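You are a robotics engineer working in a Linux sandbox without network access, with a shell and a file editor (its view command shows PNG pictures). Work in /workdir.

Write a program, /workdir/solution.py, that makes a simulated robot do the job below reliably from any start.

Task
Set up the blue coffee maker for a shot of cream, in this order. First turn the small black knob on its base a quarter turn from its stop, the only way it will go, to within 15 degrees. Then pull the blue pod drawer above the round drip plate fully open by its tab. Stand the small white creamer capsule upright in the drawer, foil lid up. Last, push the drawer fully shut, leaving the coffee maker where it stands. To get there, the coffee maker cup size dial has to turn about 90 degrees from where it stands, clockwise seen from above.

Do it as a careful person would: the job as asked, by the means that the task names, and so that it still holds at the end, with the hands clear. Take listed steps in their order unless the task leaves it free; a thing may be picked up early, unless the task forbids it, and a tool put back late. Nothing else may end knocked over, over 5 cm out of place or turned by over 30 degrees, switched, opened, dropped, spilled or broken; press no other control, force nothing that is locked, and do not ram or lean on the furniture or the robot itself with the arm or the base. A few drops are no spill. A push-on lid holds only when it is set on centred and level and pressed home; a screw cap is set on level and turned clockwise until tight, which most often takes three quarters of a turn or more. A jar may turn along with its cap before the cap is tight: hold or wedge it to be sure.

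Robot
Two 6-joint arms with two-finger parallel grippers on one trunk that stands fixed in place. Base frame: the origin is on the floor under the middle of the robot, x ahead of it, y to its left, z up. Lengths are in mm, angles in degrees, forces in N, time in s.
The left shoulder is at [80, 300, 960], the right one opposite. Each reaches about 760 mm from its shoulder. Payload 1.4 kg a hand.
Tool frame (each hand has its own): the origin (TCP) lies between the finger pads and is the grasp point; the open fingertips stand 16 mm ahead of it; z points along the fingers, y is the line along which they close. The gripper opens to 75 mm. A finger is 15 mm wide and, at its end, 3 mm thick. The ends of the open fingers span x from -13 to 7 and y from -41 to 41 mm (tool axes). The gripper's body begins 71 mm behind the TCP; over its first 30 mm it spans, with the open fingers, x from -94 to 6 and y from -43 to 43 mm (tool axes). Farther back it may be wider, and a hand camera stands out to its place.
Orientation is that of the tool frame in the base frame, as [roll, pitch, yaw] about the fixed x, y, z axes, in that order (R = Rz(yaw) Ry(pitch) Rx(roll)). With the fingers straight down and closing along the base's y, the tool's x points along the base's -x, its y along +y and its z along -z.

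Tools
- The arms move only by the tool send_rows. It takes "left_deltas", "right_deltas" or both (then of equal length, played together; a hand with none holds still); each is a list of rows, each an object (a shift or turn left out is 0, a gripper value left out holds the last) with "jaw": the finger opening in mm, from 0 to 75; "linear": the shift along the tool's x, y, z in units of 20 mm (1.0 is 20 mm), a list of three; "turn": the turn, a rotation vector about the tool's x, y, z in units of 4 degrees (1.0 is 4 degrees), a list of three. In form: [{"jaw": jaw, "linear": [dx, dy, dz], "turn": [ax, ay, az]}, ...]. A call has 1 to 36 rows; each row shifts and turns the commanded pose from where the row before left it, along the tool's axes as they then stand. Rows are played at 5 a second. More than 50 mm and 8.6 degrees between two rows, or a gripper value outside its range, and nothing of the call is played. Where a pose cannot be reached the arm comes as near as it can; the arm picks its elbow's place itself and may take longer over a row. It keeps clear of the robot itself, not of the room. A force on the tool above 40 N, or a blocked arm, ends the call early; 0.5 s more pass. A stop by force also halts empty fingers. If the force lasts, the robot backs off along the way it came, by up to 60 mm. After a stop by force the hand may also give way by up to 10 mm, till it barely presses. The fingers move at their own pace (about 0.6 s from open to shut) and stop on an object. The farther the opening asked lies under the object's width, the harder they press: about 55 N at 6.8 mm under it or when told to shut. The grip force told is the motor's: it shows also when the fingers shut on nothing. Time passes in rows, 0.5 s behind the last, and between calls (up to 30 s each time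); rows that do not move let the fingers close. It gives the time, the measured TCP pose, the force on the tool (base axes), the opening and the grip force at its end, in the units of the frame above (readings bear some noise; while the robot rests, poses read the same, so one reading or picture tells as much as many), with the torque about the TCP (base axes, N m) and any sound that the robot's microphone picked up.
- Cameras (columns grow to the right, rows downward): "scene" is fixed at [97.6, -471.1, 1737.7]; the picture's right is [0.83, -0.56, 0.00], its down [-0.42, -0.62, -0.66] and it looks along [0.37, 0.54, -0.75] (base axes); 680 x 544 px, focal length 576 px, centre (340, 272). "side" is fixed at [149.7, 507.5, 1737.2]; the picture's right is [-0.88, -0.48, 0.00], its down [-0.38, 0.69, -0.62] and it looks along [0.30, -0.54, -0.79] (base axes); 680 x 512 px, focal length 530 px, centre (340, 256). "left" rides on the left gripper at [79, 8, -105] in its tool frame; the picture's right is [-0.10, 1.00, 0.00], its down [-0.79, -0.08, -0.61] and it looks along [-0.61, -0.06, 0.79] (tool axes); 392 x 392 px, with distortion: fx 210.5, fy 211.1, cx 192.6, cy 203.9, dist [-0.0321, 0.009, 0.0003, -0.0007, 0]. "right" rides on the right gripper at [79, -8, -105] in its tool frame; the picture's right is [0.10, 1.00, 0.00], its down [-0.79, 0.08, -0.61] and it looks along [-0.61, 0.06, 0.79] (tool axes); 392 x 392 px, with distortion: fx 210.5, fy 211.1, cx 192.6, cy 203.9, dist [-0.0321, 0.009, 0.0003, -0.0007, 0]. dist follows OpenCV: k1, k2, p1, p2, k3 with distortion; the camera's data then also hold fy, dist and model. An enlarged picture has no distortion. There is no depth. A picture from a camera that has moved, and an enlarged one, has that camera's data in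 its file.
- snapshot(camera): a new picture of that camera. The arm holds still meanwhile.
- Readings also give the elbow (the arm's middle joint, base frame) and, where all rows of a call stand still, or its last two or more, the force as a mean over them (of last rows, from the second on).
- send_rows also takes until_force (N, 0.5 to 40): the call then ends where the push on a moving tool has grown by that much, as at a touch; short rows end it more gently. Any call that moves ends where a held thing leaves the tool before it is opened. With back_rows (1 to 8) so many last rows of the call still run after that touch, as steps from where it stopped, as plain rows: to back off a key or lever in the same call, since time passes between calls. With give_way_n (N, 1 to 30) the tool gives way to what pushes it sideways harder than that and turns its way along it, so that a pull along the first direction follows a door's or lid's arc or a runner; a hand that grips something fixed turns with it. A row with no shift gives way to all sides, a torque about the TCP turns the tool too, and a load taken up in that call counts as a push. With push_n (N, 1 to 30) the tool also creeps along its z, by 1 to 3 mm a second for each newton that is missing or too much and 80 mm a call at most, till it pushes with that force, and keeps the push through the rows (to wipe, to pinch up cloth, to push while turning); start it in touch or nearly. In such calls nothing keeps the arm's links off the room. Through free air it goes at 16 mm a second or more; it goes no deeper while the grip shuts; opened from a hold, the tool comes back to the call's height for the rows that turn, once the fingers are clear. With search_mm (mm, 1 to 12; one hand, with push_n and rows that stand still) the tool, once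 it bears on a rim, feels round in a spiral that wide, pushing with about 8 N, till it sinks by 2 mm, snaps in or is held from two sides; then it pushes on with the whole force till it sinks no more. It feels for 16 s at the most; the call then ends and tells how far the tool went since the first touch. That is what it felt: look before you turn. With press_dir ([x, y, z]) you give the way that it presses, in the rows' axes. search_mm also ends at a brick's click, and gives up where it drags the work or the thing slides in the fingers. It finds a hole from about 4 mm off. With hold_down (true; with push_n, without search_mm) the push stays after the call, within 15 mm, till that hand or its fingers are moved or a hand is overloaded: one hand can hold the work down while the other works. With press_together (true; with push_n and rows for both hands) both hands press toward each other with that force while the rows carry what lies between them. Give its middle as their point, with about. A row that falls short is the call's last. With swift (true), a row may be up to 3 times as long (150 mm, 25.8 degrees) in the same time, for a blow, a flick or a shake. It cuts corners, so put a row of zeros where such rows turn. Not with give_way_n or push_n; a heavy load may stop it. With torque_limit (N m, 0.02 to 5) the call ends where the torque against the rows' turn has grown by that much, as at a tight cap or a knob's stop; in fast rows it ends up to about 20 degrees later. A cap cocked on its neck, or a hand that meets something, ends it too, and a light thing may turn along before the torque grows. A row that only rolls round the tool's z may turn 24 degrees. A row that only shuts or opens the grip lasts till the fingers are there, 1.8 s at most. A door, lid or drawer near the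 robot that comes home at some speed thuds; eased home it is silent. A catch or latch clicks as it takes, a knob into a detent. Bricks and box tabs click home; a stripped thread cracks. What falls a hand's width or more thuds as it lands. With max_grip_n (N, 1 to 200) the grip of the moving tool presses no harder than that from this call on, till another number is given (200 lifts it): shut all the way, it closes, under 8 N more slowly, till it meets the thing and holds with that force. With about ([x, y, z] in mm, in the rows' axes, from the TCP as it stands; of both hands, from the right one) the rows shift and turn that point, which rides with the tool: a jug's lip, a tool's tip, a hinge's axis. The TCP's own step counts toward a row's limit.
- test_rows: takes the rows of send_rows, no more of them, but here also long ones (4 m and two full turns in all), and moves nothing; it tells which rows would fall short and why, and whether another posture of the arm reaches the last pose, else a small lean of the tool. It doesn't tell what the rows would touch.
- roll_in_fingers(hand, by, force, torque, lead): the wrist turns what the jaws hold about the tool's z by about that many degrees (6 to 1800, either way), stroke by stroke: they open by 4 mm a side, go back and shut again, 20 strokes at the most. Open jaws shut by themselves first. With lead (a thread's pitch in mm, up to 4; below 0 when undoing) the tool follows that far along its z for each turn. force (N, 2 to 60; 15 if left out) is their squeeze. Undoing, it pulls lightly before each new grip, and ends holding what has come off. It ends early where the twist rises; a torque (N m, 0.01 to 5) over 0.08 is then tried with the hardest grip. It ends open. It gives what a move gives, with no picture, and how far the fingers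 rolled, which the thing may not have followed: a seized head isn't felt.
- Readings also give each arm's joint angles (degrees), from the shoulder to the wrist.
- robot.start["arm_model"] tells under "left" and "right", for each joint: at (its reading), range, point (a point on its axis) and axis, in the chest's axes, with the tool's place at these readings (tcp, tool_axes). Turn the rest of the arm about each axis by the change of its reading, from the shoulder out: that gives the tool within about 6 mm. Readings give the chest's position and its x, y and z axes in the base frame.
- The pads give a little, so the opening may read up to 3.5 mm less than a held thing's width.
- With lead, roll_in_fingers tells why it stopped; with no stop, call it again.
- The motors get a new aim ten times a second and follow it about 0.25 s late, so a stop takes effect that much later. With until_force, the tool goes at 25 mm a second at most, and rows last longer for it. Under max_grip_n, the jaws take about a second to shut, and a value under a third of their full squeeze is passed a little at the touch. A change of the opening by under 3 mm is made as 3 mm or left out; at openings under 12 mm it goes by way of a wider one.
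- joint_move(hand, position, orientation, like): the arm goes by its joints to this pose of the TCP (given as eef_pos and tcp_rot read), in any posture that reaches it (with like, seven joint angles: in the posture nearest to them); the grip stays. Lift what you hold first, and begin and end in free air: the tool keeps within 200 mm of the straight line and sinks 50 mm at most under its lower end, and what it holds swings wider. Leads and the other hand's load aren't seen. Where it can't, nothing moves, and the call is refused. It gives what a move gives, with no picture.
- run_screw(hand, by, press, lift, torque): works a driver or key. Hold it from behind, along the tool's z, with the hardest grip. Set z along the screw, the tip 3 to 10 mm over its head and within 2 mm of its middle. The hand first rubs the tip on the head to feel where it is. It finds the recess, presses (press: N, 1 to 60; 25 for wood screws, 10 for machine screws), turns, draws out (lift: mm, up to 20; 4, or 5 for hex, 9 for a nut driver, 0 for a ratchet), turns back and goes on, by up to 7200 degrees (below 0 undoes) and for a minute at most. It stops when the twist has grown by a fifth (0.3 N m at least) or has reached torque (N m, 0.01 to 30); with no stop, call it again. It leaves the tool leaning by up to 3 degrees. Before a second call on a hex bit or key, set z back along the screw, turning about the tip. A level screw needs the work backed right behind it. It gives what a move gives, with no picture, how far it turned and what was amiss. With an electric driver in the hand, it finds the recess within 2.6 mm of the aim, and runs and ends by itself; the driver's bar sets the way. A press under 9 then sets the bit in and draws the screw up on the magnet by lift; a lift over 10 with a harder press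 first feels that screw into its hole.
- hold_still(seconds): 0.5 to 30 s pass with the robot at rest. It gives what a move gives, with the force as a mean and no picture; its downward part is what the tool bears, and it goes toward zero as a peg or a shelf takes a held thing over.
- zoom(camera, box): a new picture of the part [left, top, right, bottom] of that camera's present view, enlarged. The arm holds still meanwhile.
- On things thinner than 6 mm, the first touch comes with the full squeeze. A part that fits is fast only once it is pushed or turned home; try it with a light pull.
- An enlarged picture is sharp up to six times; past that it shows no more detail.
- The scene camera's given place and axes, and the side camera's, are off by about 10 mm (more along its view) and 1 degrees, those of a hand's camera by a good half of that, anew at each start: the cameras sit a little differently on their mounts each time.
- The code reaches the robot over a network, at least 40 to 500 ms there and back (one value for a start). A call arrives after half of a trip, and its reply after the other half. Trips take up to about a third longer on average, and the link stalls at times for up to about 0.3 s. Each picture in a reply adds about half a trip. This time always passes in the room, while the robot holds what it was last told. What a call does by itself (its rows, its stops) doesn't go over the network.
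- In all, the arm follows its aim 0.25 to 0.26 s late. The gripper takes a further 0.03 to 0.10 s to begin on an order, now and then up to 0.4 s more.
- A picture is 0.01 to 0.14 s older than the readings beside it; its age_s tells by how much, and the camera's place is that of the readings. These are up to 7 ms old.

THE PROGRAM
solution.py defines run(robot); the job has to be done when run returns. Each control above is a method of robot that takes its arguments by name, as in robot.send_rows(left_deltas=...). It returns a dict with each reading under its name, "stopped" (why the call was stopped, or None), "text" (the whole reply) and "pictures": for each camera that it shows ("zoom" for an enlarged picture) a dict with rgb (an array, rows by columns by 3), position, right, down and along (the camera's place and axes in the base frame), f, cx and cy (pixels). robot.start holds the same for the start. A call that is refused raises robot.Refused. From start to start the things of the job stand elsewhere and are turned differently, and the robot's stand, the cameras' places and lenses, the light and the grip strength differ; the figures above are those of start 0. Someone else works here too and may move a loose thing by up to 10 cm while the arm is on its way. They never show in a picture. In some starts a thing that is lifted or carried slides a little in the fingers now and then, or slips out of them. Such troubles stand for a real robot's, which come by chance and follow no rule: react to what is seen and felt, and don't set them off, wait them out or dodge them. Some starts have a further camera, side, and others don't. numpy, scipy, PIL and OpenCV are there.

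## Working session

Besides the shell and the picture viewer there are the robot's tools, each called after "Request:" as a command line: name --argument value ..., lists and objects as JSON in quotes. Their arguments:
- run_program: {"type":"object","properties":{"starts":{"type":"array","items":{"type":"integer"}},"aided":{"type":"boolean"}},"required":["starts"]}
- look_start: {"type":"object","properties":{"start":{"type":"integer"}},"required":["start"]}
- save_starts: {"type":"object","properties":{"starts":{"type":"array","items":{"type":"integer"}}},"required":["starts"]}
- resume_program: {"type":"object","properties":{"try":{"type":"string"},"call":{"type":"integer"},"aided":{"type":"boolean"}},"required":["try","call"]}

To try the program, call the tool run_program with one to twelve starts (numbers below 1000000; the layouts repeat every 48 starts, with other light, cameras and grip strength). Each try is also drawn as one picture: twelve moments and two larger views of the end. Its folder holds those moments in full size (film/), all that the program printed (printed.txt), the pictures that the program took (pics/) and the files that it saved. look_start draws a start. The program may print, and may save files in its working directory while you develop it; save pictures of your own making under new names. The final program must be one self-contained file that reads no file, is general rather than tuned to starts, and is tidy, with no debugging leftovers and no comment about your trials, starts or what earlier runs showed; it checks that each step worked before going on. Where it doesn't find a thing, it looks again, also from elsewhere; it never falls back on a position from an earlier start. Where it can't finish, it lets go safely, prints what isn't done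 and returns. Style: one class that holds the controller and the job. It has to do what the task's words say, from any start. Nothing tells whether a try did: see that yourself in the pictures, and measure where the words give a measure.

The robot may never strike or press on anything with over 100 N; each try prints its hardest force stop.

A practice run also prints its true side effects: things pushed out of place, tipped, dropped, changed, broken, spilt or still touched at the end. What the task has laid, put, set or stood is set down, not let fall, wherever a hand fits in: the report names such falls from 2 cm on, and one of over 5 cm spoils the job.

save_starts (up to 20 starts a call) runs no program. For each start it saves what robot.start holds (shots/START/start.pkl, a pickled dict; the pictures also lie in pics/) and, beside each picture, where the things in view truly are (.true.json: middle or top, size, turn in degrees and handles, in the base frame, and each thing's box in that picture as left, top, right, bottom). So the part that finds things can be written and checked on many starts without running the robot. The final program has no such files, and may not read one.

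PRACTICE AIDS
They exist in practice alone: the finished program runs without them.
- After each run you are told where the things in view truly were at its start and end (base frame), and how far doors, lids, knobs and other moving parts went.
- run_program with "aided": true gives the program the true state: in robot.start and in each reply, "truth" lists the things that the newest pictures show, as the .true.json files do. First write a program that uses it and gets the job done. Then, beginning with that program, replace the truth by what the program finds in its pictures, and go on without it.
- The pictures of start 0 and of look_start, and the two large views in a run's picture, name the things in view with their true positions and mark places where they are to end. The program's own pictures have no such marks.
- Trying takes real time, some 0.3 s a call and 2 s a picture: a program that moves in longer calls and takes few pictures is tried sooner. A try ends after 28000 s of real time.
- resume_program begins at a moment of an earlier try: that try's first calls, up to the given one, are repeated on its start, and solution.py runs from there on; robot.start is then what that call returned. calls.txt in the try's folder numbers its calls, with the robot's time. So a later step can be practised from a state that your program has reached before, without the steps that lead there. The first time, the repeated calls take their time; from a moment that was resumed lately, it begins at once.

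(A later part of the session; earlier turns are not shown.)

```bash
cd /workdir && ls runs/009_start26/film; cut -c1-150 runs/009_start26/printed.txt | grep -B28 ">> pick left -> True" | grep -v "look l"; python3 - <<'EOF'
import cv2,glob,numpy as np
fs=sorted(glob.glob('/workdir/runs/009_start26/film/*.png')+glob.glob('/workdir/runs/009_start26/film/*.jpg'))
ims=[cv2.imread(f) for f in fs]; print([i.shape for i in ims][:2])
EOF
```

```text
00_0s.png
01_21s.png
02_33s.png
03_51s.png
04_64s.png
05_84s.png
06_97s.png
07_119s.png
08_134s.png
09_161s.png
10_180s.png
11_203s.png
t119.0 move l n6 [-239.1   16.5  169.6] h-12.9 l72.9 r0.5 F [ 3.6 -1.5  2.3] w 44.4 0.1 
t124.0 move l n12 [-394.8  178.7  140.4] h-1.8 l56.4 r0.0 F [ 2.3 -1.4  2.2] w 44.4 0.1 
   fit#12 refit q0.72 n373 motion [-0.6 -0.4 -0.1 -0.   0.   0.3]
>> read_drawer -> 94.3
   fit#13 spot_capsule q0.93 n106 motion [ 1.  -0.4  0.1  0.  -0.   0. ]
>> spot_capsule scene 300 -> [-132.5  -97.4   -2.9]
>> easiest left 60 -> ('[-137.2  -94.7   26.3] h-30.0 l50.0 r0.0', 22)
>> easiest right 60 -> ('[-137.  -100.    26.5] h30.0 l48.0 r0.0', 26)
>> easiest left 60 -> ('[-137.2  -94.7   26.3] h-30.0 l50.0 r0.0', 22)
t133.8 move l n16 [-184.4  -62.1   67.2] h-30.1 l49.5 r0.1 F [-9.4  6.5 -3.8] w 62.4 0.1 
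   fit#14 look q0.52 n150 motion [-0.4 -5.6 -0.5 -0.4  0.  -0.4]
   fit#15 sight_capsule q0.99 n110 motion [-2.6  0.8  1.7 -0.1 -0.3 -0. ]
>> sight_capsule left 14 -> [-135.1  -96.6   -1.2]
t138.5 move l n9 [-157.5  -88.6   40.6] h-30.1 l49.8 r-0.2 F [-9.1  6.1 -3.2] w 62.4 0.1 
   fit#16 sight_capsule q0.98 n129 motion [-0.6 -0.5 -1.  -0.3 -0.5  0. ]
>> sight_capsule left 5 -> [-135.7  -97.2   -2.2]
t141.2 move l n4 [-137.9  -96.8   31.7] h-30.1 l50.6 r-0.1 F [-10.1   7.   -1.7] w 62.4 0.2 
   fit#17 sight_capsule q0.91 n135 motion [-0.4  0.2 -0.2 -0.3 -0.5  0. ]
>> sight_capsule left 3 -> [-136.1  -97.    -2.5]
t143.7 move l n2 [-140.5  -95.1   15.9] h-30.1 l49.1 r-0.2 F [10.2 -6.5  2.6] w 62.4 0.0 
t145.2 move l n2 [-140.7  -93.4   21.5] h-29.7 l49.5 r-0.0 F [ 6.7 -4.6  1.2] w 62.4 0.1 
t146.5 move l n1 [-141.4  -93.8   25.1] h-29.8 l49.7 r0.0 F [ 0.  -0.1 -1.4] w 62.4 0.0 
t147.8 move l n1 [-141.3  -93.7   25.3] h-30.1 l49.8 r0.1 F [-1.9  0.6 -2.1] w 62.4 0.1 
t151.4 grip l n4 [-140.6  -93.8   29.6] h-30.1 l50.5 r0.2 F [ 3.  -2.5 -0.1] w 36.0 10.7 
t153.4 move l n4 [-140.8  -94.    58.7] h-30.1 l51.8 r0.4 F [-6.3  3.8 -2.3] w 36.0 10.7 
   fit#18 check_load q0.91 n97 motion [ 1.2 -1.2 -3.6 -1.1 -1.2  0.2]
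>> check_load left -> True [-132.7  -99.1   27.7] h0.1 l3.6 r-1.9 [18.5 -0.6 26.7]
>> pick left -> True
[(400, 640, 3), (400, 640, 3)]
```

View /workdir/runs/009_start26/film.png

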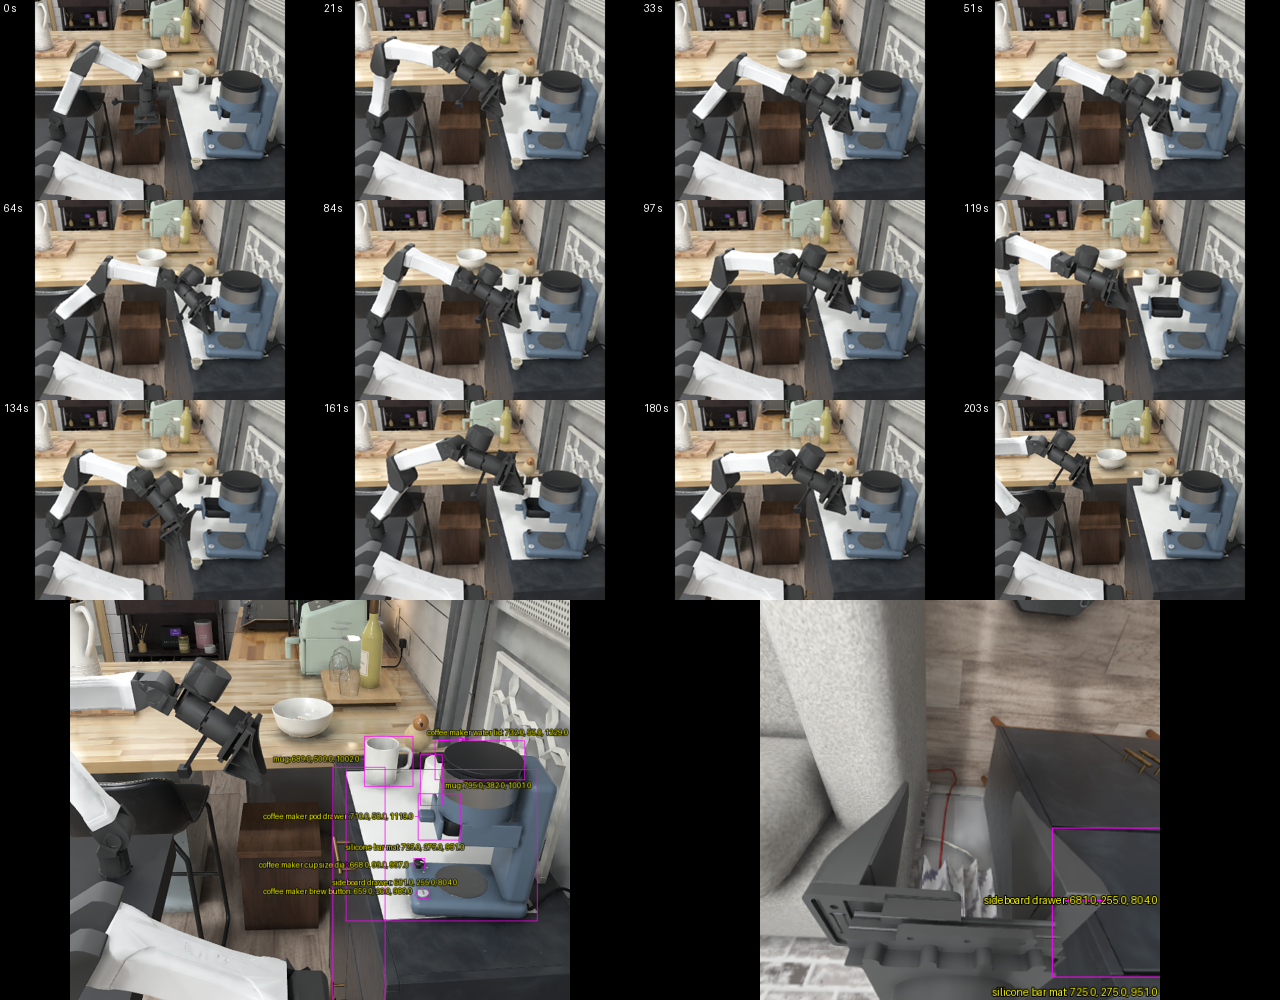

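```bash
cd /workdir; ls; ls runs; wc -l src/*; cat mk.sh; cat src/a_head.py
```

```text
__pycache__
ba.pkl
base.py
dev.py
kin.py
mk.sh
mo.py
mont.py
pics
runs
shots
sim.py
solution.py
src
start0
t1.py
t10.py
t11.py
t12.py
t13.py
t14.py
t15.py
t16.py
t17.py
t2.py
t3.py
t4.py
t5.py
t6.py
t7.py
t8.py
t9.py
tab.py
vis.py
003_start0
004_start5
005_start0
005_start1
005_start26
005_start39
005_start4
006_start0
006_start26
007_start0
008_start0
009_start0
009_start1
009_start26
  233 src/a_head.py
  343 src/b_vision.py
  521 src/c_job.py
   55 src/z_debug.py
 1152 total
#!/bin/bash
cd /workdir
{ cat src/a_head.py; echo; cat src/b_vision.py; cat src/c_job.py; for f in "$@"; do cat $f; done; } > solution.py
python3 -m py_compile solution.py
"""Sets up the pod coffee maker: turn the dial, open the drawer, load the creamer capsule, shut the drawer.

All work is planned in the coffee maker's frame: origin under its middle, x toward its back, y to the left, z up.
A solid model of the coffee maker is fitted to the pictures. That places the fixed cameras in this frame and,
through the hand cameras, tells how far each arm's joints truly are from their readings.
Lengths are in mm and angles in degrees; poses are 4 x 4 matrices.
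"""
import itertools
from types import SimpleNamespace

import cv2
import numpy as np
from scipy.ndimage import maximum_filter
from scipy.spatial import ConvexHull
from scipy.spatial.transform import Rotation

# ---------------------------------------------------------------- poses

def spin(degrees):
    """Rotation matrix of a rotation vector."""
    return cv2.Rodrigues(np.radians(np.asarray(degrees, float)))[0]


def spin_of(rotation):
    """Rotation vector of a rotation matrix."""
    return Rotation.from_matrix(rotation).as_rotvec(degrees=True)


def pose_of(place=(0, 0, 0), rotation=np.eye(3)):
    pose = np.eye(4)
    pose[:3, :3], pose[:3, 3] = rotation, place
    return pose


def inverse(pose):
    return pose_of(-pose[:3, :3].T @ pose[:3, 3], pose[:3, :3].T)


def carried(pose, points):
    return np.asarray(points, float) @ pose[:3, :3].T + pose[:3, 3]


def shifted(pose, shift):
    return pose_of(pose[:3, 3] + shift, pose[:3, :3])


def level(heading):
    return np.array([np.cos(np.radians(heading)), np.sin(np.radians(heading)), 0.0])


def tool_at(point, heading, lean, pad=(0, 0, 0)):
    """Tool pose whose fingers close level, lean from straight down toward a heading and have `pad` at a point."""
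    rotation = spin([0, 0, heading]) @ spin([0, -lean, 0]) @ np.diag([-1.0, 1.0, -1.0])
    return pose_of(np.asarray(point, float) - rotation @ np.asarray(pad, float), rotation)


def backed(pose, back, up):
    """A tool pose drawn back, level, against its heading, and raised."""
    ahead = np.cross(pose[:3, 1], [0, 0, 1])
    return shifted(pose, -back * ahead / np.linalg.norm(ahead) + [0, 0, up])


def between(first, last, pace, turn_pace):
    """Evenly spaced poses after the first one up to the last."""
    shift, turn = last[:3, 3] - first[:3, 3], spin_of(last[:3, :3] @ first[:3, :3].T)
    count = int(np.ceil(max(np.linalg.norm(shift) / pace, np.linalg.norm(turn) / turn_pace, 1)))
    return [pose_of(first[:3, 3] + shift * k / count, spin(turn * k / count) @ first[:3, :3])
            for k in range(1, count + 1)]


def wrapped(angle):
    return (angle + 180) % 360 - 180


# ---------------------------------------------------------------- arms

MOVING = [0, 1, 3, 4, 5, 6]
LEAST_ELBOW = 24.0


def read_pose(reading, hand):
    return pose_of(reading[hand + "_eef_pos"],
                   Rotation.from_euler("xyz", reading[hand + "_tcp_rot"], degrees=True).as_matrix())


def chain_of(start, hand):
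    """The joint axes of an arm in the base frame, at the readings of the start."""
    model = start["arm_model"][hand]
    chest = pose_of(start["chest position"], np.array(start["chest axes"], float).T)
    at, limits, points, axes = (np.array(model[key], float)[MOVING] for key in ("at", "range", "point", "axis"))
    limits[2, 0] = LEAST_ELBOW
    tool = chest @ pose_of(model["tcp"], Rotation.from_matrix(np.array(model["tool_axes"]).T).as_matrix())
    return SimpleNamespace(at=at, limits=limits, points=carried(chest, points), axes=axes @ chest[:3, :3].T, tool=tool)


def forward(chain, joints):
    """Tool pose, and its shift and turn for each degree of each joint."""
    pose, points, axes = np.eye(4), [], []
    for point, axis, angle in zip(chain.points, chain.axes, joints - chain.at):
        points.append(carried(pose, point))
        axes.append(pose[:3, :3] @ axis)
        turn = spin(axis * angle)
        pose = pose @ pose_of(point - turn @ point, turn)
    tool = pose @ chain.tool
    return tool, np.c_[np.radians(np.cross(axes, tool[:3, 3] - points)), axes].T


def solve(chain, target, joints):
    """Joint angles near the given ones that bring the tool to a pose, and how far they miss it."""
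    weights = np.array([1, 1, 1, 3, 3, 3.0])
    for _ in range(30):
        tool, slopes = forward(chain, joints)
        miss = weights * np.r_[target[:3, 3] - tool[:3, 3], spin_of(target[:3, :3] @ tool[:3, :3].T)]
        if np.linalg.norm(miss) < 0.02:
            break
        slopes = slopes * weights[:, None]
        step = np.linalg.solve(slopes.T @ slopes + 0.01 * np.eye(6), slopes.T @ miss)
        joints = joints + step * min(1, 20 / np.abs(step).max())
        joints[2] = max(joints[2], LEAST_ELBOW - 8)
    return joints, np.linalg.norm(miss)


# ---------------------------------------------------------------- shapes

BLUE, OTHER, FOIL, CUP, AIR = range(5)


def block(xs, ys, zs, radius=0.0):
    """Corners of a box with rounded edges."""
    octant = np.array([(i, j, 3 - i - j) for i in range(4) for j in range(4 - i)], float)
    octant /= np.linalg.norm(octant, axis=1, keepdims=True)
    spans = np.array([xs, ys, zs], float)
    corner = np.ptp(spans, axis=1) / 2 - radius + radius * octant
    return np.vstack([spans.mean(1) + corner * signs for signs in itertools.product((-1, 1), repeat=3)])


def lathe(x, y, *rings, count=32):
    """Points on upright rings, each given as (radius, height)."""
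    angles = np.linspace(0, 2 * np.pi, count, endpoint=False)
    return np.vstack([np.c_[x + r * np.cos(angles), y + r * np.sin(angles), np.full(count, z)] for r, z in rings])


def solid(material, corners):
    planes = np.unique(np.round(ConvexHull(corners).equations, 5), axis=0)
    return SimpleNamespace(material=material, corners=corners, planes=planes)


def slid(part, shift):
    planes = np.c_[part.planes[:, :3], part.planes[:, 3] - part.planes[:, :3] @ shift]
    return SimpleNamespace(material=part.material, corners=part.corners + shift, planes=planes)


KNOB = np.array([-77.0, 36.1, 45.2])
KNOB_TOP = 49.5
TAB = np.array([-82.0, 0.0, 169.5])
TRAVEL = 95.0
TRAY_FLOOR = np.array([-11.0, 0.0, 158.0])
TRAY_HALF = np.array([45.0, 38.0])
COUNTER = -3.0
CAPSULE_HEIGHT = 24.0
CAPSULE_RADIUS = 19.0
MIDDLE = np.array([-40.0, 0.0, 110.0])

HOUSING = [
    solid(BLUE, block((-97.8, 98.7), (-62.3, 62.3), (0.1, 34), 13.3)),
    solid(BLUE, block((54.6, 98), (-57.9, 57.9), (30, 269.6), 16.2)),
    solid(BLUE, lathe(-6.7, 0, (60.2, 186.6), (60.2, 222.8))),
    solid(OTHER, lathe(-6.7, 0, (61.1, 222.8), (61.1, 258), (59.5, 281.3))),
    solid(OTHER, block((-80, -60), (-15, 15), (272, 280))),
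    solid(BLUE, block((-36.8, 62), (45.7, 53.7), (147.6, 187), 1.5)),
    solid(BLUE, block((-36.8, 62), (-53.7, -45.7), (147.6, 187), 1.5)),
    solid(OTHER, lathe(*KNOB[:2], (7.6, 41.2), (9.6, 43.2), (9.6, 47.1), (7.6, 49.1), count=16)),
    solid(OTHER, lathe(*KNOB[:2], (4.8, 34), (4.8, 41.2), count=16)),
    solid(OTHER, lathe(-78, -38.2, (8.8, 34), (8.8, 38.9), count=16)),
]
DRAWER = [
    solid(BLUE, block((-68.6, -62.2), (-45.1, 45.1), (151.9, 188.3), 2)),
    solid(BLUE, block((-94.9, -67.6), (-12.2, 12.2), (162.7, 176.4), 3.7)),
    solid(OTHER, np.minimum(block((-62.2, 38), (-41.5, 41.5), (154.5, 195), 7), [np.inf, np.inf, 185])),
]
CAPSULE = [
    solid(FOIL, lathe(0, 0, (CAPSULE_RADIUS, 22.7), (CAPSULE_RADIUS, CAPSULE_HEIGHT))),
    solid(CUP, lathe(0, 0, (13, 0), (16, 22.7))),
]

# One finger in the tool frame, y counted from its pad: the outline that the hand camera sees, and its bulk.
FINGER_OUTLINE = np.array([[7.6, 25.6, -55], [7.2, 7.5, -10.8], [7.2, 2.7, 16.3], [6.8, 0, 16], [-6.1, -0.4, 13],
                           [-44.1, 1.9, -28]])
FINGER_BULK = np.vstack([FINGER_OUTLINE, [[-70, 0, -45], [-70, 25, -55], [7, 0, -60], [7, 26, -58]]])
PALM = block((-94, 0), (-65, 65), (-75, -63))
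FINGER_PROFILE = np.array([[7, 16], [-4, 16], [-44, -26], [-60, -41], [-80, -49], [-94, -51], [-94, -61], [7, -61],
                           [7, -11], [7, 16]], float)

CAPSULE_POINTS = np.vstack([part.corners for part in CAPSULE])
FIXED_PARTS = range(len(HOUSING))
DRAWER_FRONT = [len(HOUSING), len(HOUSING) + 1]


def machine_parts(opened):
    return HOUSING + [slid(part, np.array([-opened, 0, 0])) for part in DRAWER]


def on_both_fingers(points, width):
    return [points * [1, side, 1] + [0, side * width / 2, 0] for side in (1, -1)]


def lattice(xs, ys, zs, gap=14.0):
    axes = [np.linspace(low, high, int((high - low) / gap) + 2) for low, high in (xs, ys, zs)]
    return np.array(list(itertools.product(*axes)))


def hand_points(width, mount):
    """Points on the hand, but for its fingertips, in the tool frame."""
    profile = np.vstack([np.linspace(a, b, 6) for a, b in zip(FINGER_PROFILE, FINGER_PROFILE[1:])])
    profile = profile[profile[:, 1] < -15]
    thickness = np.interp(profile[:, 1], [-61, -11, 16], [30, 7.5, 3])
    finger = np.vstack([np.c_[profile[:, 0], share * thickness, profile[:, 1]] for share in (0, 0.35, 0.7, 1)])
    return np.vstack(on_both_fingers(finger, width) + [
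        lattice((-94, 6), (-48, 48), (-85, -72)),
        lattice((-105, -72), (-14, 14), (-115, -85)),
        lathe(-43, 0, *[(31, z) for z in range(-260, -85, 15)], count=12),
        lattice((-120, -60), (-35, 35), (-270, -170), 25),
        lattice((-10, 70), (-12, 12), (-120, -110)),
        carried(mount, lattice((-12, 12), (-12, 12), (-26, -2))),
    ])


def clearance(points, parts):
    """Least distance of points from solids and from the counter."""
    return min([points[:, 2].min() - COUNTER]
               + [(points @ part.planes[:, :3].T + part.planes[:, 3]).max(1).min() for part in parts])
```

```bash
cd /workdir; cat src/c_job.py
```

```text
# ---------------------------------------------------------------- the job

SIDES = {"left": 1, "right": -1}
WIDE = 75.0
KNOB_PAD = (2.5, 0, 8)
TAB_PAD = (0, 0, 9)
CAPSULE_PAD = (1, 0, 8)
FLANGE = np.array([0, 0, CAPSULE_HEIGHT - 0.7])
LID = np.array([0, 0, CAPSULE_HEIGHT])
HANDOVER = np.array([-140.0, -105.0, COUNTER])
EASY = 20.0
BEARINGS = {"left": [((-220, 90, 175), -25, 62), ((-195, 25, 150), -8, 60), ((-185, 75, 115), -35, 55),
                     ((-210, 0, 200), 0, 72)],
            "right": [((-235, -190, 160), 35, 60), ((-165, -180, 115), 40, 52), ((-250, -130, 110), 20, 58),
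                      ((-200, -240, 140), 50, 60)]}


class CoffeeJob:
    """Controller of both arms and the steps of the job. A step that cannot be done raises RuntimeError."""

    def __init__(self, robot):
        self.robot, self.reading = robot, robot.start
        self.arms = {hand: SimpleNamespace(chain=chain_of(robot.start, hand), calibrated=False, up=False,
                                           load=None)
                     for hand in SIDES}
        self.fixed = {}
        self.opened = 0.0

    # ------------------------------------------------------------ where the arms are

    def machine(self, hand):
        """The coffee maker's pose in the base frame, as this arm has come to know it."""
        state = self.arms[hand].state
        return pose_of(state[:3], spin([0, 0, state[3]]))

    def joints(self, hand):
        """Joint readings, made to agree with the finer reading of the tool's pose."""
        angles = np.array(self.reading[hand + "_joint angles"], float)[MOVING]
        return solve(self.arms[hand].chain, read_pose(self.reading, hand), angles)[0]

    def tool(self, hand):
        arm = self.arms[hand]
        return inverse(self.machine(hand)) @ forward(arm.chain, self.joints(hand) + arm.state[4:])[0]

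    def camera(self, hand):
        return self.tool(hand) @ self.arms[hand].mount

    def width(self, hand):
        return self.reading[hand + "_width"]

    def slack(self, hand, pose):
        """Degrees that the joints keep from their limits at a pose; below zero where it is out of reach."""
        arm = self.arms[hand]
        joints, miss = solve(arm.chain, self.machine(hand) @ pose, arm.chain.at)
        return min((joints - arm.chain.limits[:, 0]).min(), (arm.chain.limits[:, 1] - joints).min()) - miss

    def leaned(self, hand, pose):
        """The pose, leaned farther about its TCP as far as the arm needs to reach it."""
        for extra in range(0, 33, 4):
            trial = pose @ pose_of(rotation=spin([0, -extra, 0]))
            if self.slack(hand, trial) > 10:
                return trial
        return pose

    def room(self, hand, pose, width):
        """Distance of the hand, but for its fingertips, from the coffee maker and the counter."""
        return clearance(carried(pose, hand_points(width, self.arms[hand].given)), machine_parts(self.opened))

    def easiest(self, hand, poses, width):
        """The first pose that is well within reach and well clear of things, or else the best one; and its merit."""
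        best = poses[0], -np.inf
        for pose in poses:
            merit = min(self.slack(hand, pose), 2 * self.room(hand, pose, width))
            if merit > best[1]:
                best = pose, merit
            if merit >= EASY:
                break
        return best

    # ------------------------------------------------------------ moving

    def send(self, hand, rows, **options):
        for first in range(0, len(rows), 36):
            self.reading = self.robot.send_rows(**{hand + "_deltas": rows[first:first + 36]}, **options)
            if self.reading["stopped"]:
                return False
        return True

    def follow(self, hand, poses, jaw=None, **options):
        """Takes the tool through closely spaced poses; tells whether it was not stopped."""
        arm, machine = self.arms[hand], self.machine(hand)
        joints = self.joints(hand)
        last, rows = forward(arm.chain, joints)[0], []
        for pose in poses:
            joints = solve(arm.chain, machine @ pose, joints + arm.state[4:])[0] - arm.state[4:]
            for aim in between(last, forward(arm.chain, joints)[0], 45, 8):
                step, last = inverse(last) @ aim, aim
                rows.append({"linear": (step[:3, 3] / 20).tolist(), "turn": (spin_of(step[:3, :3]) / 4).tolist()})
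        if jaw is not None:
            rows[0]["jaw"] = jaw
        return self.send(hand, rows, **options)

    def move(self, hand, *targets, pace=20, **options):
        """Straight moves through the targets, by `pace` mm a row."""
        corners = [self.tool(hand), *targets]
        return self.follow(hand, [pose for first, last in zip(corners, targets)
                                  for pose in between(first, last, pace, pace / 4)], **options)

    def grip(self, hand, jaw, force=200):
        self.send(hand, [{"jaw": jaw}] + [{}] * 3, max_grip_n=force)
        return self.width(hand)

    def travel(self, hand, target, jaw=None):
        """Goes to a pose by the way that best keeps clear of the coffee maker and the counter."""
        arm, parts = self.arms[hand], machine_parts(self.opened)
        width = max(self.width(hand), jaw or 0)
        points = np.vstack([hand_points(width, arm.given), *on_both_fingers(FINGER_OUTLINE, width)]
                           + ([] if arm.load is None else [carried(arm.load, CAPSULE_POINTS)]))

        def cost(first, last):
            poses = between(first, last, 25, 12)
            risk = np.mean([np.exp(-max(clearance(carried(pose, points), parts), -30) / 6) for pose in poses])
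            return (np.linalg.norm(last[:3, 3] - first[:3, 3]) + len(poses)) * (1 + 100 * risk)

        if self.slack(hand, target) < -8:
            raise RuntimeError(f"the {hand} arm cannot reach where it has to go")
        corners = []
        for end in (self.tool(hand), target):
            asides = [self.leaned(hand, backed(end, back, up))
                      for back, up in ((0, 70), (0, 200), (60, 0), (60, 60), (130, 50))]
            corners.append([(end, 0)] + [(pose, cost(end, pose)) for pose in asides if self.slack(hand, pose) > 0])
        ways = [(first, last, out + cost(first, last) + back) for (first, out), (last, back) in itertools.product(*corners)]
        first, last, _ = min(ways, key=lambda way: way[2])
        if not self.move(hand, first, last, target, pace=25, jaw=jaw):
            raise RuntimeError(f"the {hand} arm was stopped on its way")

    def settle(self, hand, target, tolerance=1.2, tries=3):
        """Corrects the pose, which friction leaves a little off, until the tool is on target."""
        for _ in range(tries):
            miss = inverse(self.tool(hand)) @ target
            if np.linalg.norm(miss[:3, 3]) < tolerance and np.linalg.norm(spin_of(miss[:3, :3])) < 1.5:
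                return
            self.move(hand, target, pace=6)

    def reach(self, hand, target):
        """Moves in on a pose at the coffee maker from close by, looking on the way."""
        start = self.tool(hand)
        self.move(hand, shifted(target, 0.25 * (start - target)[:3, 3]), pace=8)
        self.look(hand)
        self.move(hand, target, pace=4)
        self.settle(hand, target)

    def raised(self, hand):
        """Resting pose above and before the counter."""
        side = SIDES[hand]
        return inverse(self.machine(hand)) @ tool_at([370, 280 * side, 1090], -10 * side, 55)

    def lift_from_start(self, hand):
        halfway = inverse(self.machine(hand)) @ tool_at([330, 290 * SIDES[hand], 965], 0, 25)
        self.arms[hand].up = True
        if not self.move(hand, halfway, self.raised(hand), pace=25):
            raise RuntimeError(f"the {hand} arm could not be raised")

    def rest(self, hand):
        if self.arms[hand].up and np.linalg.norm((self.tool(hand) - self.raised(hand))[:3, 3]) > 40:
            self.travel(hand, self.raised(hand))

    # ------------------------------------------------------------ seeing

    def zoom(self, camera, box):
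        return view_of(self.robot.zoom(camera=camera, box=[int(round(edge)) for edge in box])["pictures"]["zoom"])

    def close_up(self, name, point, half):
        """Enlarged view round a point from a fixed camera or a hand's; None where the point is out of its view."""
        camera, lens = self.fixed[name] if name in self.fixed else self.camera(name), self.lenses[name]
        centre, depth = project(lens, camera, point), (point - camera[:3, 3]) @ camera[:3, 2]
        if depth < 40 or not in_sight(lens, centre):
            return None
        half = np.clip(half * lens.f / depth, lens.size[1] / 14, lens.size[1] / 2 - 1)
        centre = np.clip(centre, half, lens.size - half)
        view = self.zoom(name, np.r_[centre - half, centre + half])
        if name in self.arms:
            self.hide_own_hand(name, view)
        return view

    def hide_own_hand(self, hand, view):
        arm = self.arms[hand]
        bodies = on_both_fingers(FINGER_BULK, self.width(hand)) + [PALM]
        if arm.load is not None:
            bodies.append(carried(arm.load, CAPSULE_POINTS))
        for body in bodies:
            hide(view, arm.mount, body, view.f / 60)

    def find_machine(self):
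        """Places the fixed cameras in the coffee maker's frame and gives both arms a first idea of where it stands."""
        pictures = self.robot.start["pictures"]
        self.lenses = {name: view_of(picture) for name, picture in pictures.items()}
        places = []
        for name in [name for name in pictures if name not in SIDES]:
            camera = search_machine(self.lenses[name], camera_of(pictures[name]))
            if camera is not None:
                self.fixed[name] = camera
                self.refit(name)
                places.append(camera_of(pictures[name]) @ inverse(self.fixed[name]))
        if not places:
            raise RuntimeError("the coffee maker was not found")
        place = np.mean(places, axis=0)
        for hand, arm in self.arms.items():
            arm.mount = arm.given = inverse(read_pose(self.robot.start, hand)) @ camera_of(pictures[hand])
            arm.state = np.r_[place[:3, 3], np.degrees(np.arctan2(place[1, 0], place[0, 0])), 0, 1, -1, 2, 0, 0]
            arm.covariance, arm.looked_from = spread(18, 18, 14, 1.5, 1.5, 1.5, 1.5, 2.5, 2.5, 2.5), arm.chain.at

    def refit(self, name, drawn=None):
        """Places a fixed camera anew from an enlarged picture; gives that view, or None where the fit is poor."""
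        view = self.close_up(name, np.array([-30.0, 0, 140]), 190)
        if view is None:
            return None
        found = fit(view, blue_edges(machine_parts(self.opened), drawn), self.fixed[name],
                    spread(12, 12, 8, 0.7, 0.7, 3), 30, scales=(0.98, 1, 1.02))
        if found.quality < 0.35:
            return None
        self.fixed[name] = found.camera
        return view

    def overview(self, name):
        return view_of(self.robot.snapshot(camera=name)["pictures"][name])

    def calibrate(self, hand):
        """Finds from the outline of the open fingers how the hand's camera truly sits."""
        arm = self.arms[hand]
        view = self.zoom(hand, (96, 122, 296, 322))
        found = fit(view, finger_edges(self.width(hand)), arm.given, spread(9, 9, 9, 0.5, 0.5, 0.5), 0.14 * view.f,
                    scales=(0.88, 0.94, 1, 1.06, 1.12))
        if found.quality > 0.5:
            arm.mount, arm.calibrated = found.camera, True

    def look(self, hand):
        """Fits the coffee maker in the hand's camera and corrects the arm's model by it; gives the view or None."""
        arm, joints = self.arms[hand], self.joints(hand)
        drift = 0.1 + 0.02 * np.abs(joints - arm.looked_from)
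        arm.covariance = arm.covariance + spread(0.7, 0.7, 0.5, 0.15, *drift)
        arm.looked_from = joints
        view = self.zoom(hand, np.r_[0, 0, self.lenses[hand].size])
        self.hide_own_hand(hand, view)
        prior, state, slopes = self.camera(hand), arm.state, []
        for nudge in 0.1 * np.eye(len(state)):
            arm.state = state + nudge
            slopes.append(motion_between(prior, self.camera(hand), MIDDLE) / 0.1)
        arm.state, slopes = state, np.array(slopes).T
        expected = slopes @ arm.covariance @ slopes.T
        unsure = np.sqrt(np.trace(expected[:3, :3])) > 15
        found = fit(view, blue_edges(machine_parts(self.opened)), prior, expected, 48 if unsure else 15,
                    1.06 ** np.arange(-3, 4) if unsure else (0.97, 1, 1.03), (-5, 0, 5) if unsure else (0,))
        if found.quality < 0.35 or found.count < 40:
            return None
        gain = arm.covariance @ slopes.T @ np.linalg.inv(expected)
        for _ in range(3):
            arm.state = arm.state + gain @ motion_between(self.camera(hand), found.camera, MIDDLE)
        left = np.linalg.inv(np.linalg.inv(expected) + found.information)
        arm.covariance = arm.covariance - gain @ (expected - left) @ gain.T
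        return view

    def get_bearings(self, hand):
        """Raises an arm and learns its camera's mount and its joints' errors from a few views of the coffee maker."""
        seen = 0
        self.lift_from_start(hand)
        for point, heading, lean in BEARINGS[hand]:
            self.travel(hand, tool_at(point, heading, lean), WIDE)
            if not self.arms[hand].calibrated:
                self.calibrate(hand)
            seen += self.arms[hand].calibrated and self.look(hand) is not None
            if seen == 2:
                return
        raise RuntimeError(f"the {hand} hand's camera did not make out the coffee maker")

    def read_dial(self):
        """Heading of the knob's mark, or None."""
        for name in self.fixed:
            view = self.close_up(name, KNOB, 40)
            angle = view and pointer_angle(view, self.fixed[name])
            if angle is not None:
                return angle
        return None

    def read_drawer(self):
        """How far the drawer stands open, or None."""
        for name in self.fixed:
            view = self.refit(name, FIXED_PARTS)
            opened = view and drawer_opening(view, self.fixed[name])
            if opened is not None:
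                return opened
        return None

    def spot_capsule(self, name, view, middle, half):
        """Searches a level square in a view of a fixed camera for the upright capsule: where it stands, or None."""
        camera = self.fixed[name]
        for lid in disc_candidates(view, camera, middle + LID, half, 4):
            close = self.close_up(name, lid, 45)
            if close is not None:
                found = fit(close, capsule_edges([0]), shifted(camera, LID - lid), spread(6, 6, 0.5, 0.2, 0.2, 0.2), 30)
                if found.quality > 0.55 and shows_print(close, found.camera):
                    return (camera @ inverse(found.camera))[:3, 3]
        return None

    def find_capsule(self):
        for name in self.fixed:
            foot = self.spot_capsule(name, self.overview(name), np.array([-20, -60, COUNTER]), 300)
            if foot is not None:
                return foot
        raise RuntimeError("the capsule was not found")

    def sight_capsule(self, hand, foot, doubt):
        """Where the hand's camera sees the capsule stand, within some mm of where it is expected, or None."""
        view, camera = self.close_up(hand, foot + LID / 2, 40 + doubt), self.camera(hand)
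        if view is None:
            return None
        found = fit(view, capsule_edges(), shifted(camera, -foot), spread(doubt, doubt, doubt / 2, 1, 1, 0.1),
                    1.5 * doubt * view.f / np.linalg.norm(foot - camera[:3, 3]), (0.92, 0.96, 1, 1.04, 1.08))
        return carried(camera @ inverse(found.camera), FLANGE) - FLANGE if found.quality > 0.5 else None

    def check_load(self, hand):
        """Whether the fingers still hold the capsule; notes how it sits in them."""
        arm, load = self.arms[hand], self.arms[hand].load
        if not 24 < self.width(hand) < 42:
            arm.load = None
            return False
        arm.load = None
        view = self.close_up(hand, carried(self.tool(hand) @ load, LID / 2), 45)
        found = fit(view, capsule_edges(), inverse(load) @ arm.mount, spread(3, 3, 3, 6, 6, 6), 30)
        arm.load = arm.mount @ inverse(found.camera) if found.quality > 0.5 else load
        return True

    # ------------------------------------------------------------ the dial

    def stroke(self, degrees):
        """Takes the knob, turns it clockwise by some degrees and lets go; gives how far the hand turned."""
        hand = "left"
        grasp = tool_at(KNOB, -28 + degrees / 2, 65, KNOB_PAD)
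        self.reach(hand, grasp)
        if not 15 < self.grip(hand, 0, 20) < 24:
            self.grip(hand, 32)
            return 0.0
        start, pivot = self.tool(hand), pose_of(KNOB)
        self.follow(hand, [pivot @ pose_of(rotation=spin([0, 0, -angle])) @ inverse(pivot) @ start
                           for angle in np.linspace(0, degrees + 1.3 * np.sign(degrees), 12)[1:]])
        turned = -spin_of(self.tool(hand)[:3, :3] @ start[:3, :3].T)[2]
        self.grip(hand, 32)
        return turned

    def swing(self, heading):
        """Turns the open hand about the knob."""
        tool = self.tool("left")
        now = np.degrees(np.arctan2(tool[1, 1], tool[0, 1])) - 90
        self.follow("left", [tool_at(KNOB, angle, 65, KNOB_PAD) for angle in np.linspace(now, heading, 8)[1:]])

    def turn_dial(self):
        hand, left = "left", 90.0
        near = backed(tool_at(KNOB, -15, 65, KNOB_PAD), 45, 25)
        for _ in range(4):
            self.travel(hand, near, 32)
            self.look(hand)
            self.settle(hand, near, 3, 1)
            strokes = int(np.ceil(abs(left) / 33))
            for count in range(strokes, 0, -1):
                left -= self.stroke(np.clip(left / count, -35, 35))
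                self.swing(-15)
            self.move(hand, near, pace=10)
            self.travel(hand, tool_at((-215, 25, 150), -8, 60))
            angle = self.read_dial()
            if angle is not None and self.dial_stop is not None:
                left = 90 - wrapped(self.dial_stop - angle)
            if abs(left) < 7:
                return
        raise RuntimeError("the dial did not come to a quarter turn")

    # ------------------------------------------------------------ the drawer

    def slide_drawer(self, goal, beyond):
        """Takes the tab and slides the drawer to an end of its travel, aiming a little beyond it."""
        hand = "left"
        grasp, _ = self.easiest(hand, [tool_at(TAB, heading, lean, TAB_PAD) for lean in (70, 75, 80, 85, 90)
                                       for heading in (-6, -14)], 45)
        grasp = shifted(grasp, [-self.opened, 0, 0])
        near = backed(grasp, 45, 0)
        self.travel(hand, near, 45)
        self.look(hand)
        self.settle(hand, near, 3, 1)
        self.reach(hand, grasp)
        if 20 < self.grip(hand, 0, 25) < 30:
            way, shut_at = np.sign(self.opened - goal), self.tool(hand)[0, 3] + self.opened
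            for _ in range(7):
                tool = self.tool(hand)
                left = way * (shut_at - goal - tool[0, 3]) + beyond
                if left < 0.7 or not self.move(hand, shifted(tool, [way * left, 0, 0]), pace=5):
                    break
                if left < beyond + 2 and way * (self.tool(hand) - tool)[0, 3] < 0.25 * left:
                    break
            self.opened = np.clip(shut_at - self.tool(hand)[0, 3], 0, TRAVEL)
        self.grip(hand, 45)
        self.move(hand, backed(self.tool(hand), 50, 0), pace=10)

    def set_drawer(self, goal, tolerance):
        for beyond in (2, 4, 7, 10):
            self.slide_drawer(goal, beyond)
            self.rest("left")
            opened = self.read_drawer()
            if opened is not None:
                self.opened = np.clip(opened, 0, TRAVEL)
            if abs(self.opened - goal) < tolerance:
                return
        raise RuntimeError("the drawer did not " + ("open fully" if goal else "shut"))

    # ------------------------------------------------------------ the capsule

    def plan_pick(self, hand, foot):
        if hand == "left":
            choices = itertools.product((55, 50, 45, 57), (-20, -10, -30, 0, -40))
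        else:
            choices = itertools.product((48, 52, 55, 57), (30, 20, 40, 10, 50))
        return self.easiest(hand, [tool_at(foot + FLANGE, heading, lean, CAPSULE_PAD) for lean, heading in choices], 60)

    def pick(self, hand, foot):
        """Takes the capsule by its flange and lifts it a little; tells whether it is held."""
        arm, (grasp, _) = self.arms[hand], self.plan_pick(hand, foot)
        hold = shifted(grasp, -foot)
        self.travel(hand, backed(grasp, 50, 45), 62)
        self.look(hand)
        for doubt, back, up in ((14, 16, 12), (5, 0, 2), (3, 0, 0)):
            foot = self.sight_capsule(hand, foot, doubt)
            if foot is None:
                self.move(hand, backed(self.tool(hand), 40, 40))
                return False
            self.move(hand, backed(shifted(hold, foot), back, up), pace=6)
        self.settle(hand, shifted(hold, foot))
        tool = self.tool(hand)
        self.grip(hand, 0, 10)
        arm.load = inverse(tool) @ pose_of(foot)
        arm.load[1, 3] = 0
        self.move(hand, shifted(self.tool(hand), [0, 0, 18]), pace=5)
        if self.check_load(hand):
            return True
        self.grip(hand, 62)
        self.move(hand, backed(self.tool(hand), 40, 40))
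        return False

    def poised(self, hand, foot, pose):
        """The pose with the given one's bearing at which the held capsule just touches down at a place."""
        points = carried(pose @ self.arms[hand].load, CAPSULE_POINTS)
        middle = (pose @ self.arms[hand].load)[:3, 3]
        return shifted(pose, foot - np.r_[middle[:2], points[:, 2].min()])

    def set_down(self, hand, target):
        self.move(hand, target, pace=4)
        self.settle(hand, target, 1.5, 2)
        self.grip(hand, self.width(hand) + 12)
        self.arms[hand].load = None
        self.move(hand, self.leaned(hand, backed(self.tool(hand), 25, 50)), pace=8)

    def hand_over(self, foot):
        """The right arm brings the capsule, low over the counter, to where the left one can take it."""
        hand = "right"
        self.rest("left")
        if not self.arms[hand].up:
            self.get_bearings(hand)
        if self.pick(hand, foot):
            target = self.poised(hand, HANDOVER, self.tool(hand))
            self.move(hand, shifted(target, [0, 0, 16]), pace=10)
            self.look(hand)
            if self.check_load(hand):
                self.set_down(hand, self.poised(hand, HANDOVER, target))
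        self.rest(hand)

    def put_in_drawer(self):
        hand = "left"
        floor = TRAY_FLOOR - [self.opened - 2, 0, 0]
        pose, _ = self.easiest(hand, [tool_at(floor + FLANGE, heading, lean, CAPSULE_PAD) for lean in range(58, 78, 3)
                                      for heading in (-4, -12)], 46)
        self.travel(hand, self.leaned(hand, backed(self.poised(hand, floor, pose), 15, 50)))
        self.look(hand)
        if not self.check_load(hand):
            return
        above = shifted(self.poised(hand, floor, pose), [0, 0, 14])
        self.move(hand, above, pace=6)
        self.look(hand)
        self.settle(hand, above, 2, 2)
        self.set_down(hand, self.poised(hand, floor, pose))

    def capsule_in_drawer(self):
        floor = TRAY_FLOOR - [self.opened, 0, 0]
        for name in self.fixed:
            view = self.close_up(name, floor, 110)
            if view is not None and self.spot_capsule(name, view, floor, 33) is not None:
                return True
        return False

    def load_capsule(self):
        for _ in range(8):
            foot = self.find_capsule()
            if self.plan_pick("left", foot)[1] < min(16, self.plan_pick("right", foot)[1]):
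                self.hand_over(foot)
                continue
            if self.pick("left", foot):
                self.put_in_drawer()
            self.rest("left")
            if self.capsule_in_drawer():
                return
        raise RuntimeError("the capsule did not get into the drawer")

    def run(self):
        self.find_machine()
        self.dial_stop = self.read_dial()
        self.get_bearings("left")
        self.turn_dial()
        self.set_drawer(TRAVEL, 4)
        self.load_capsule()
        self.set_drawer(0, 1.5)


def run(robot):
    CoffeeJob(robot).run()
```

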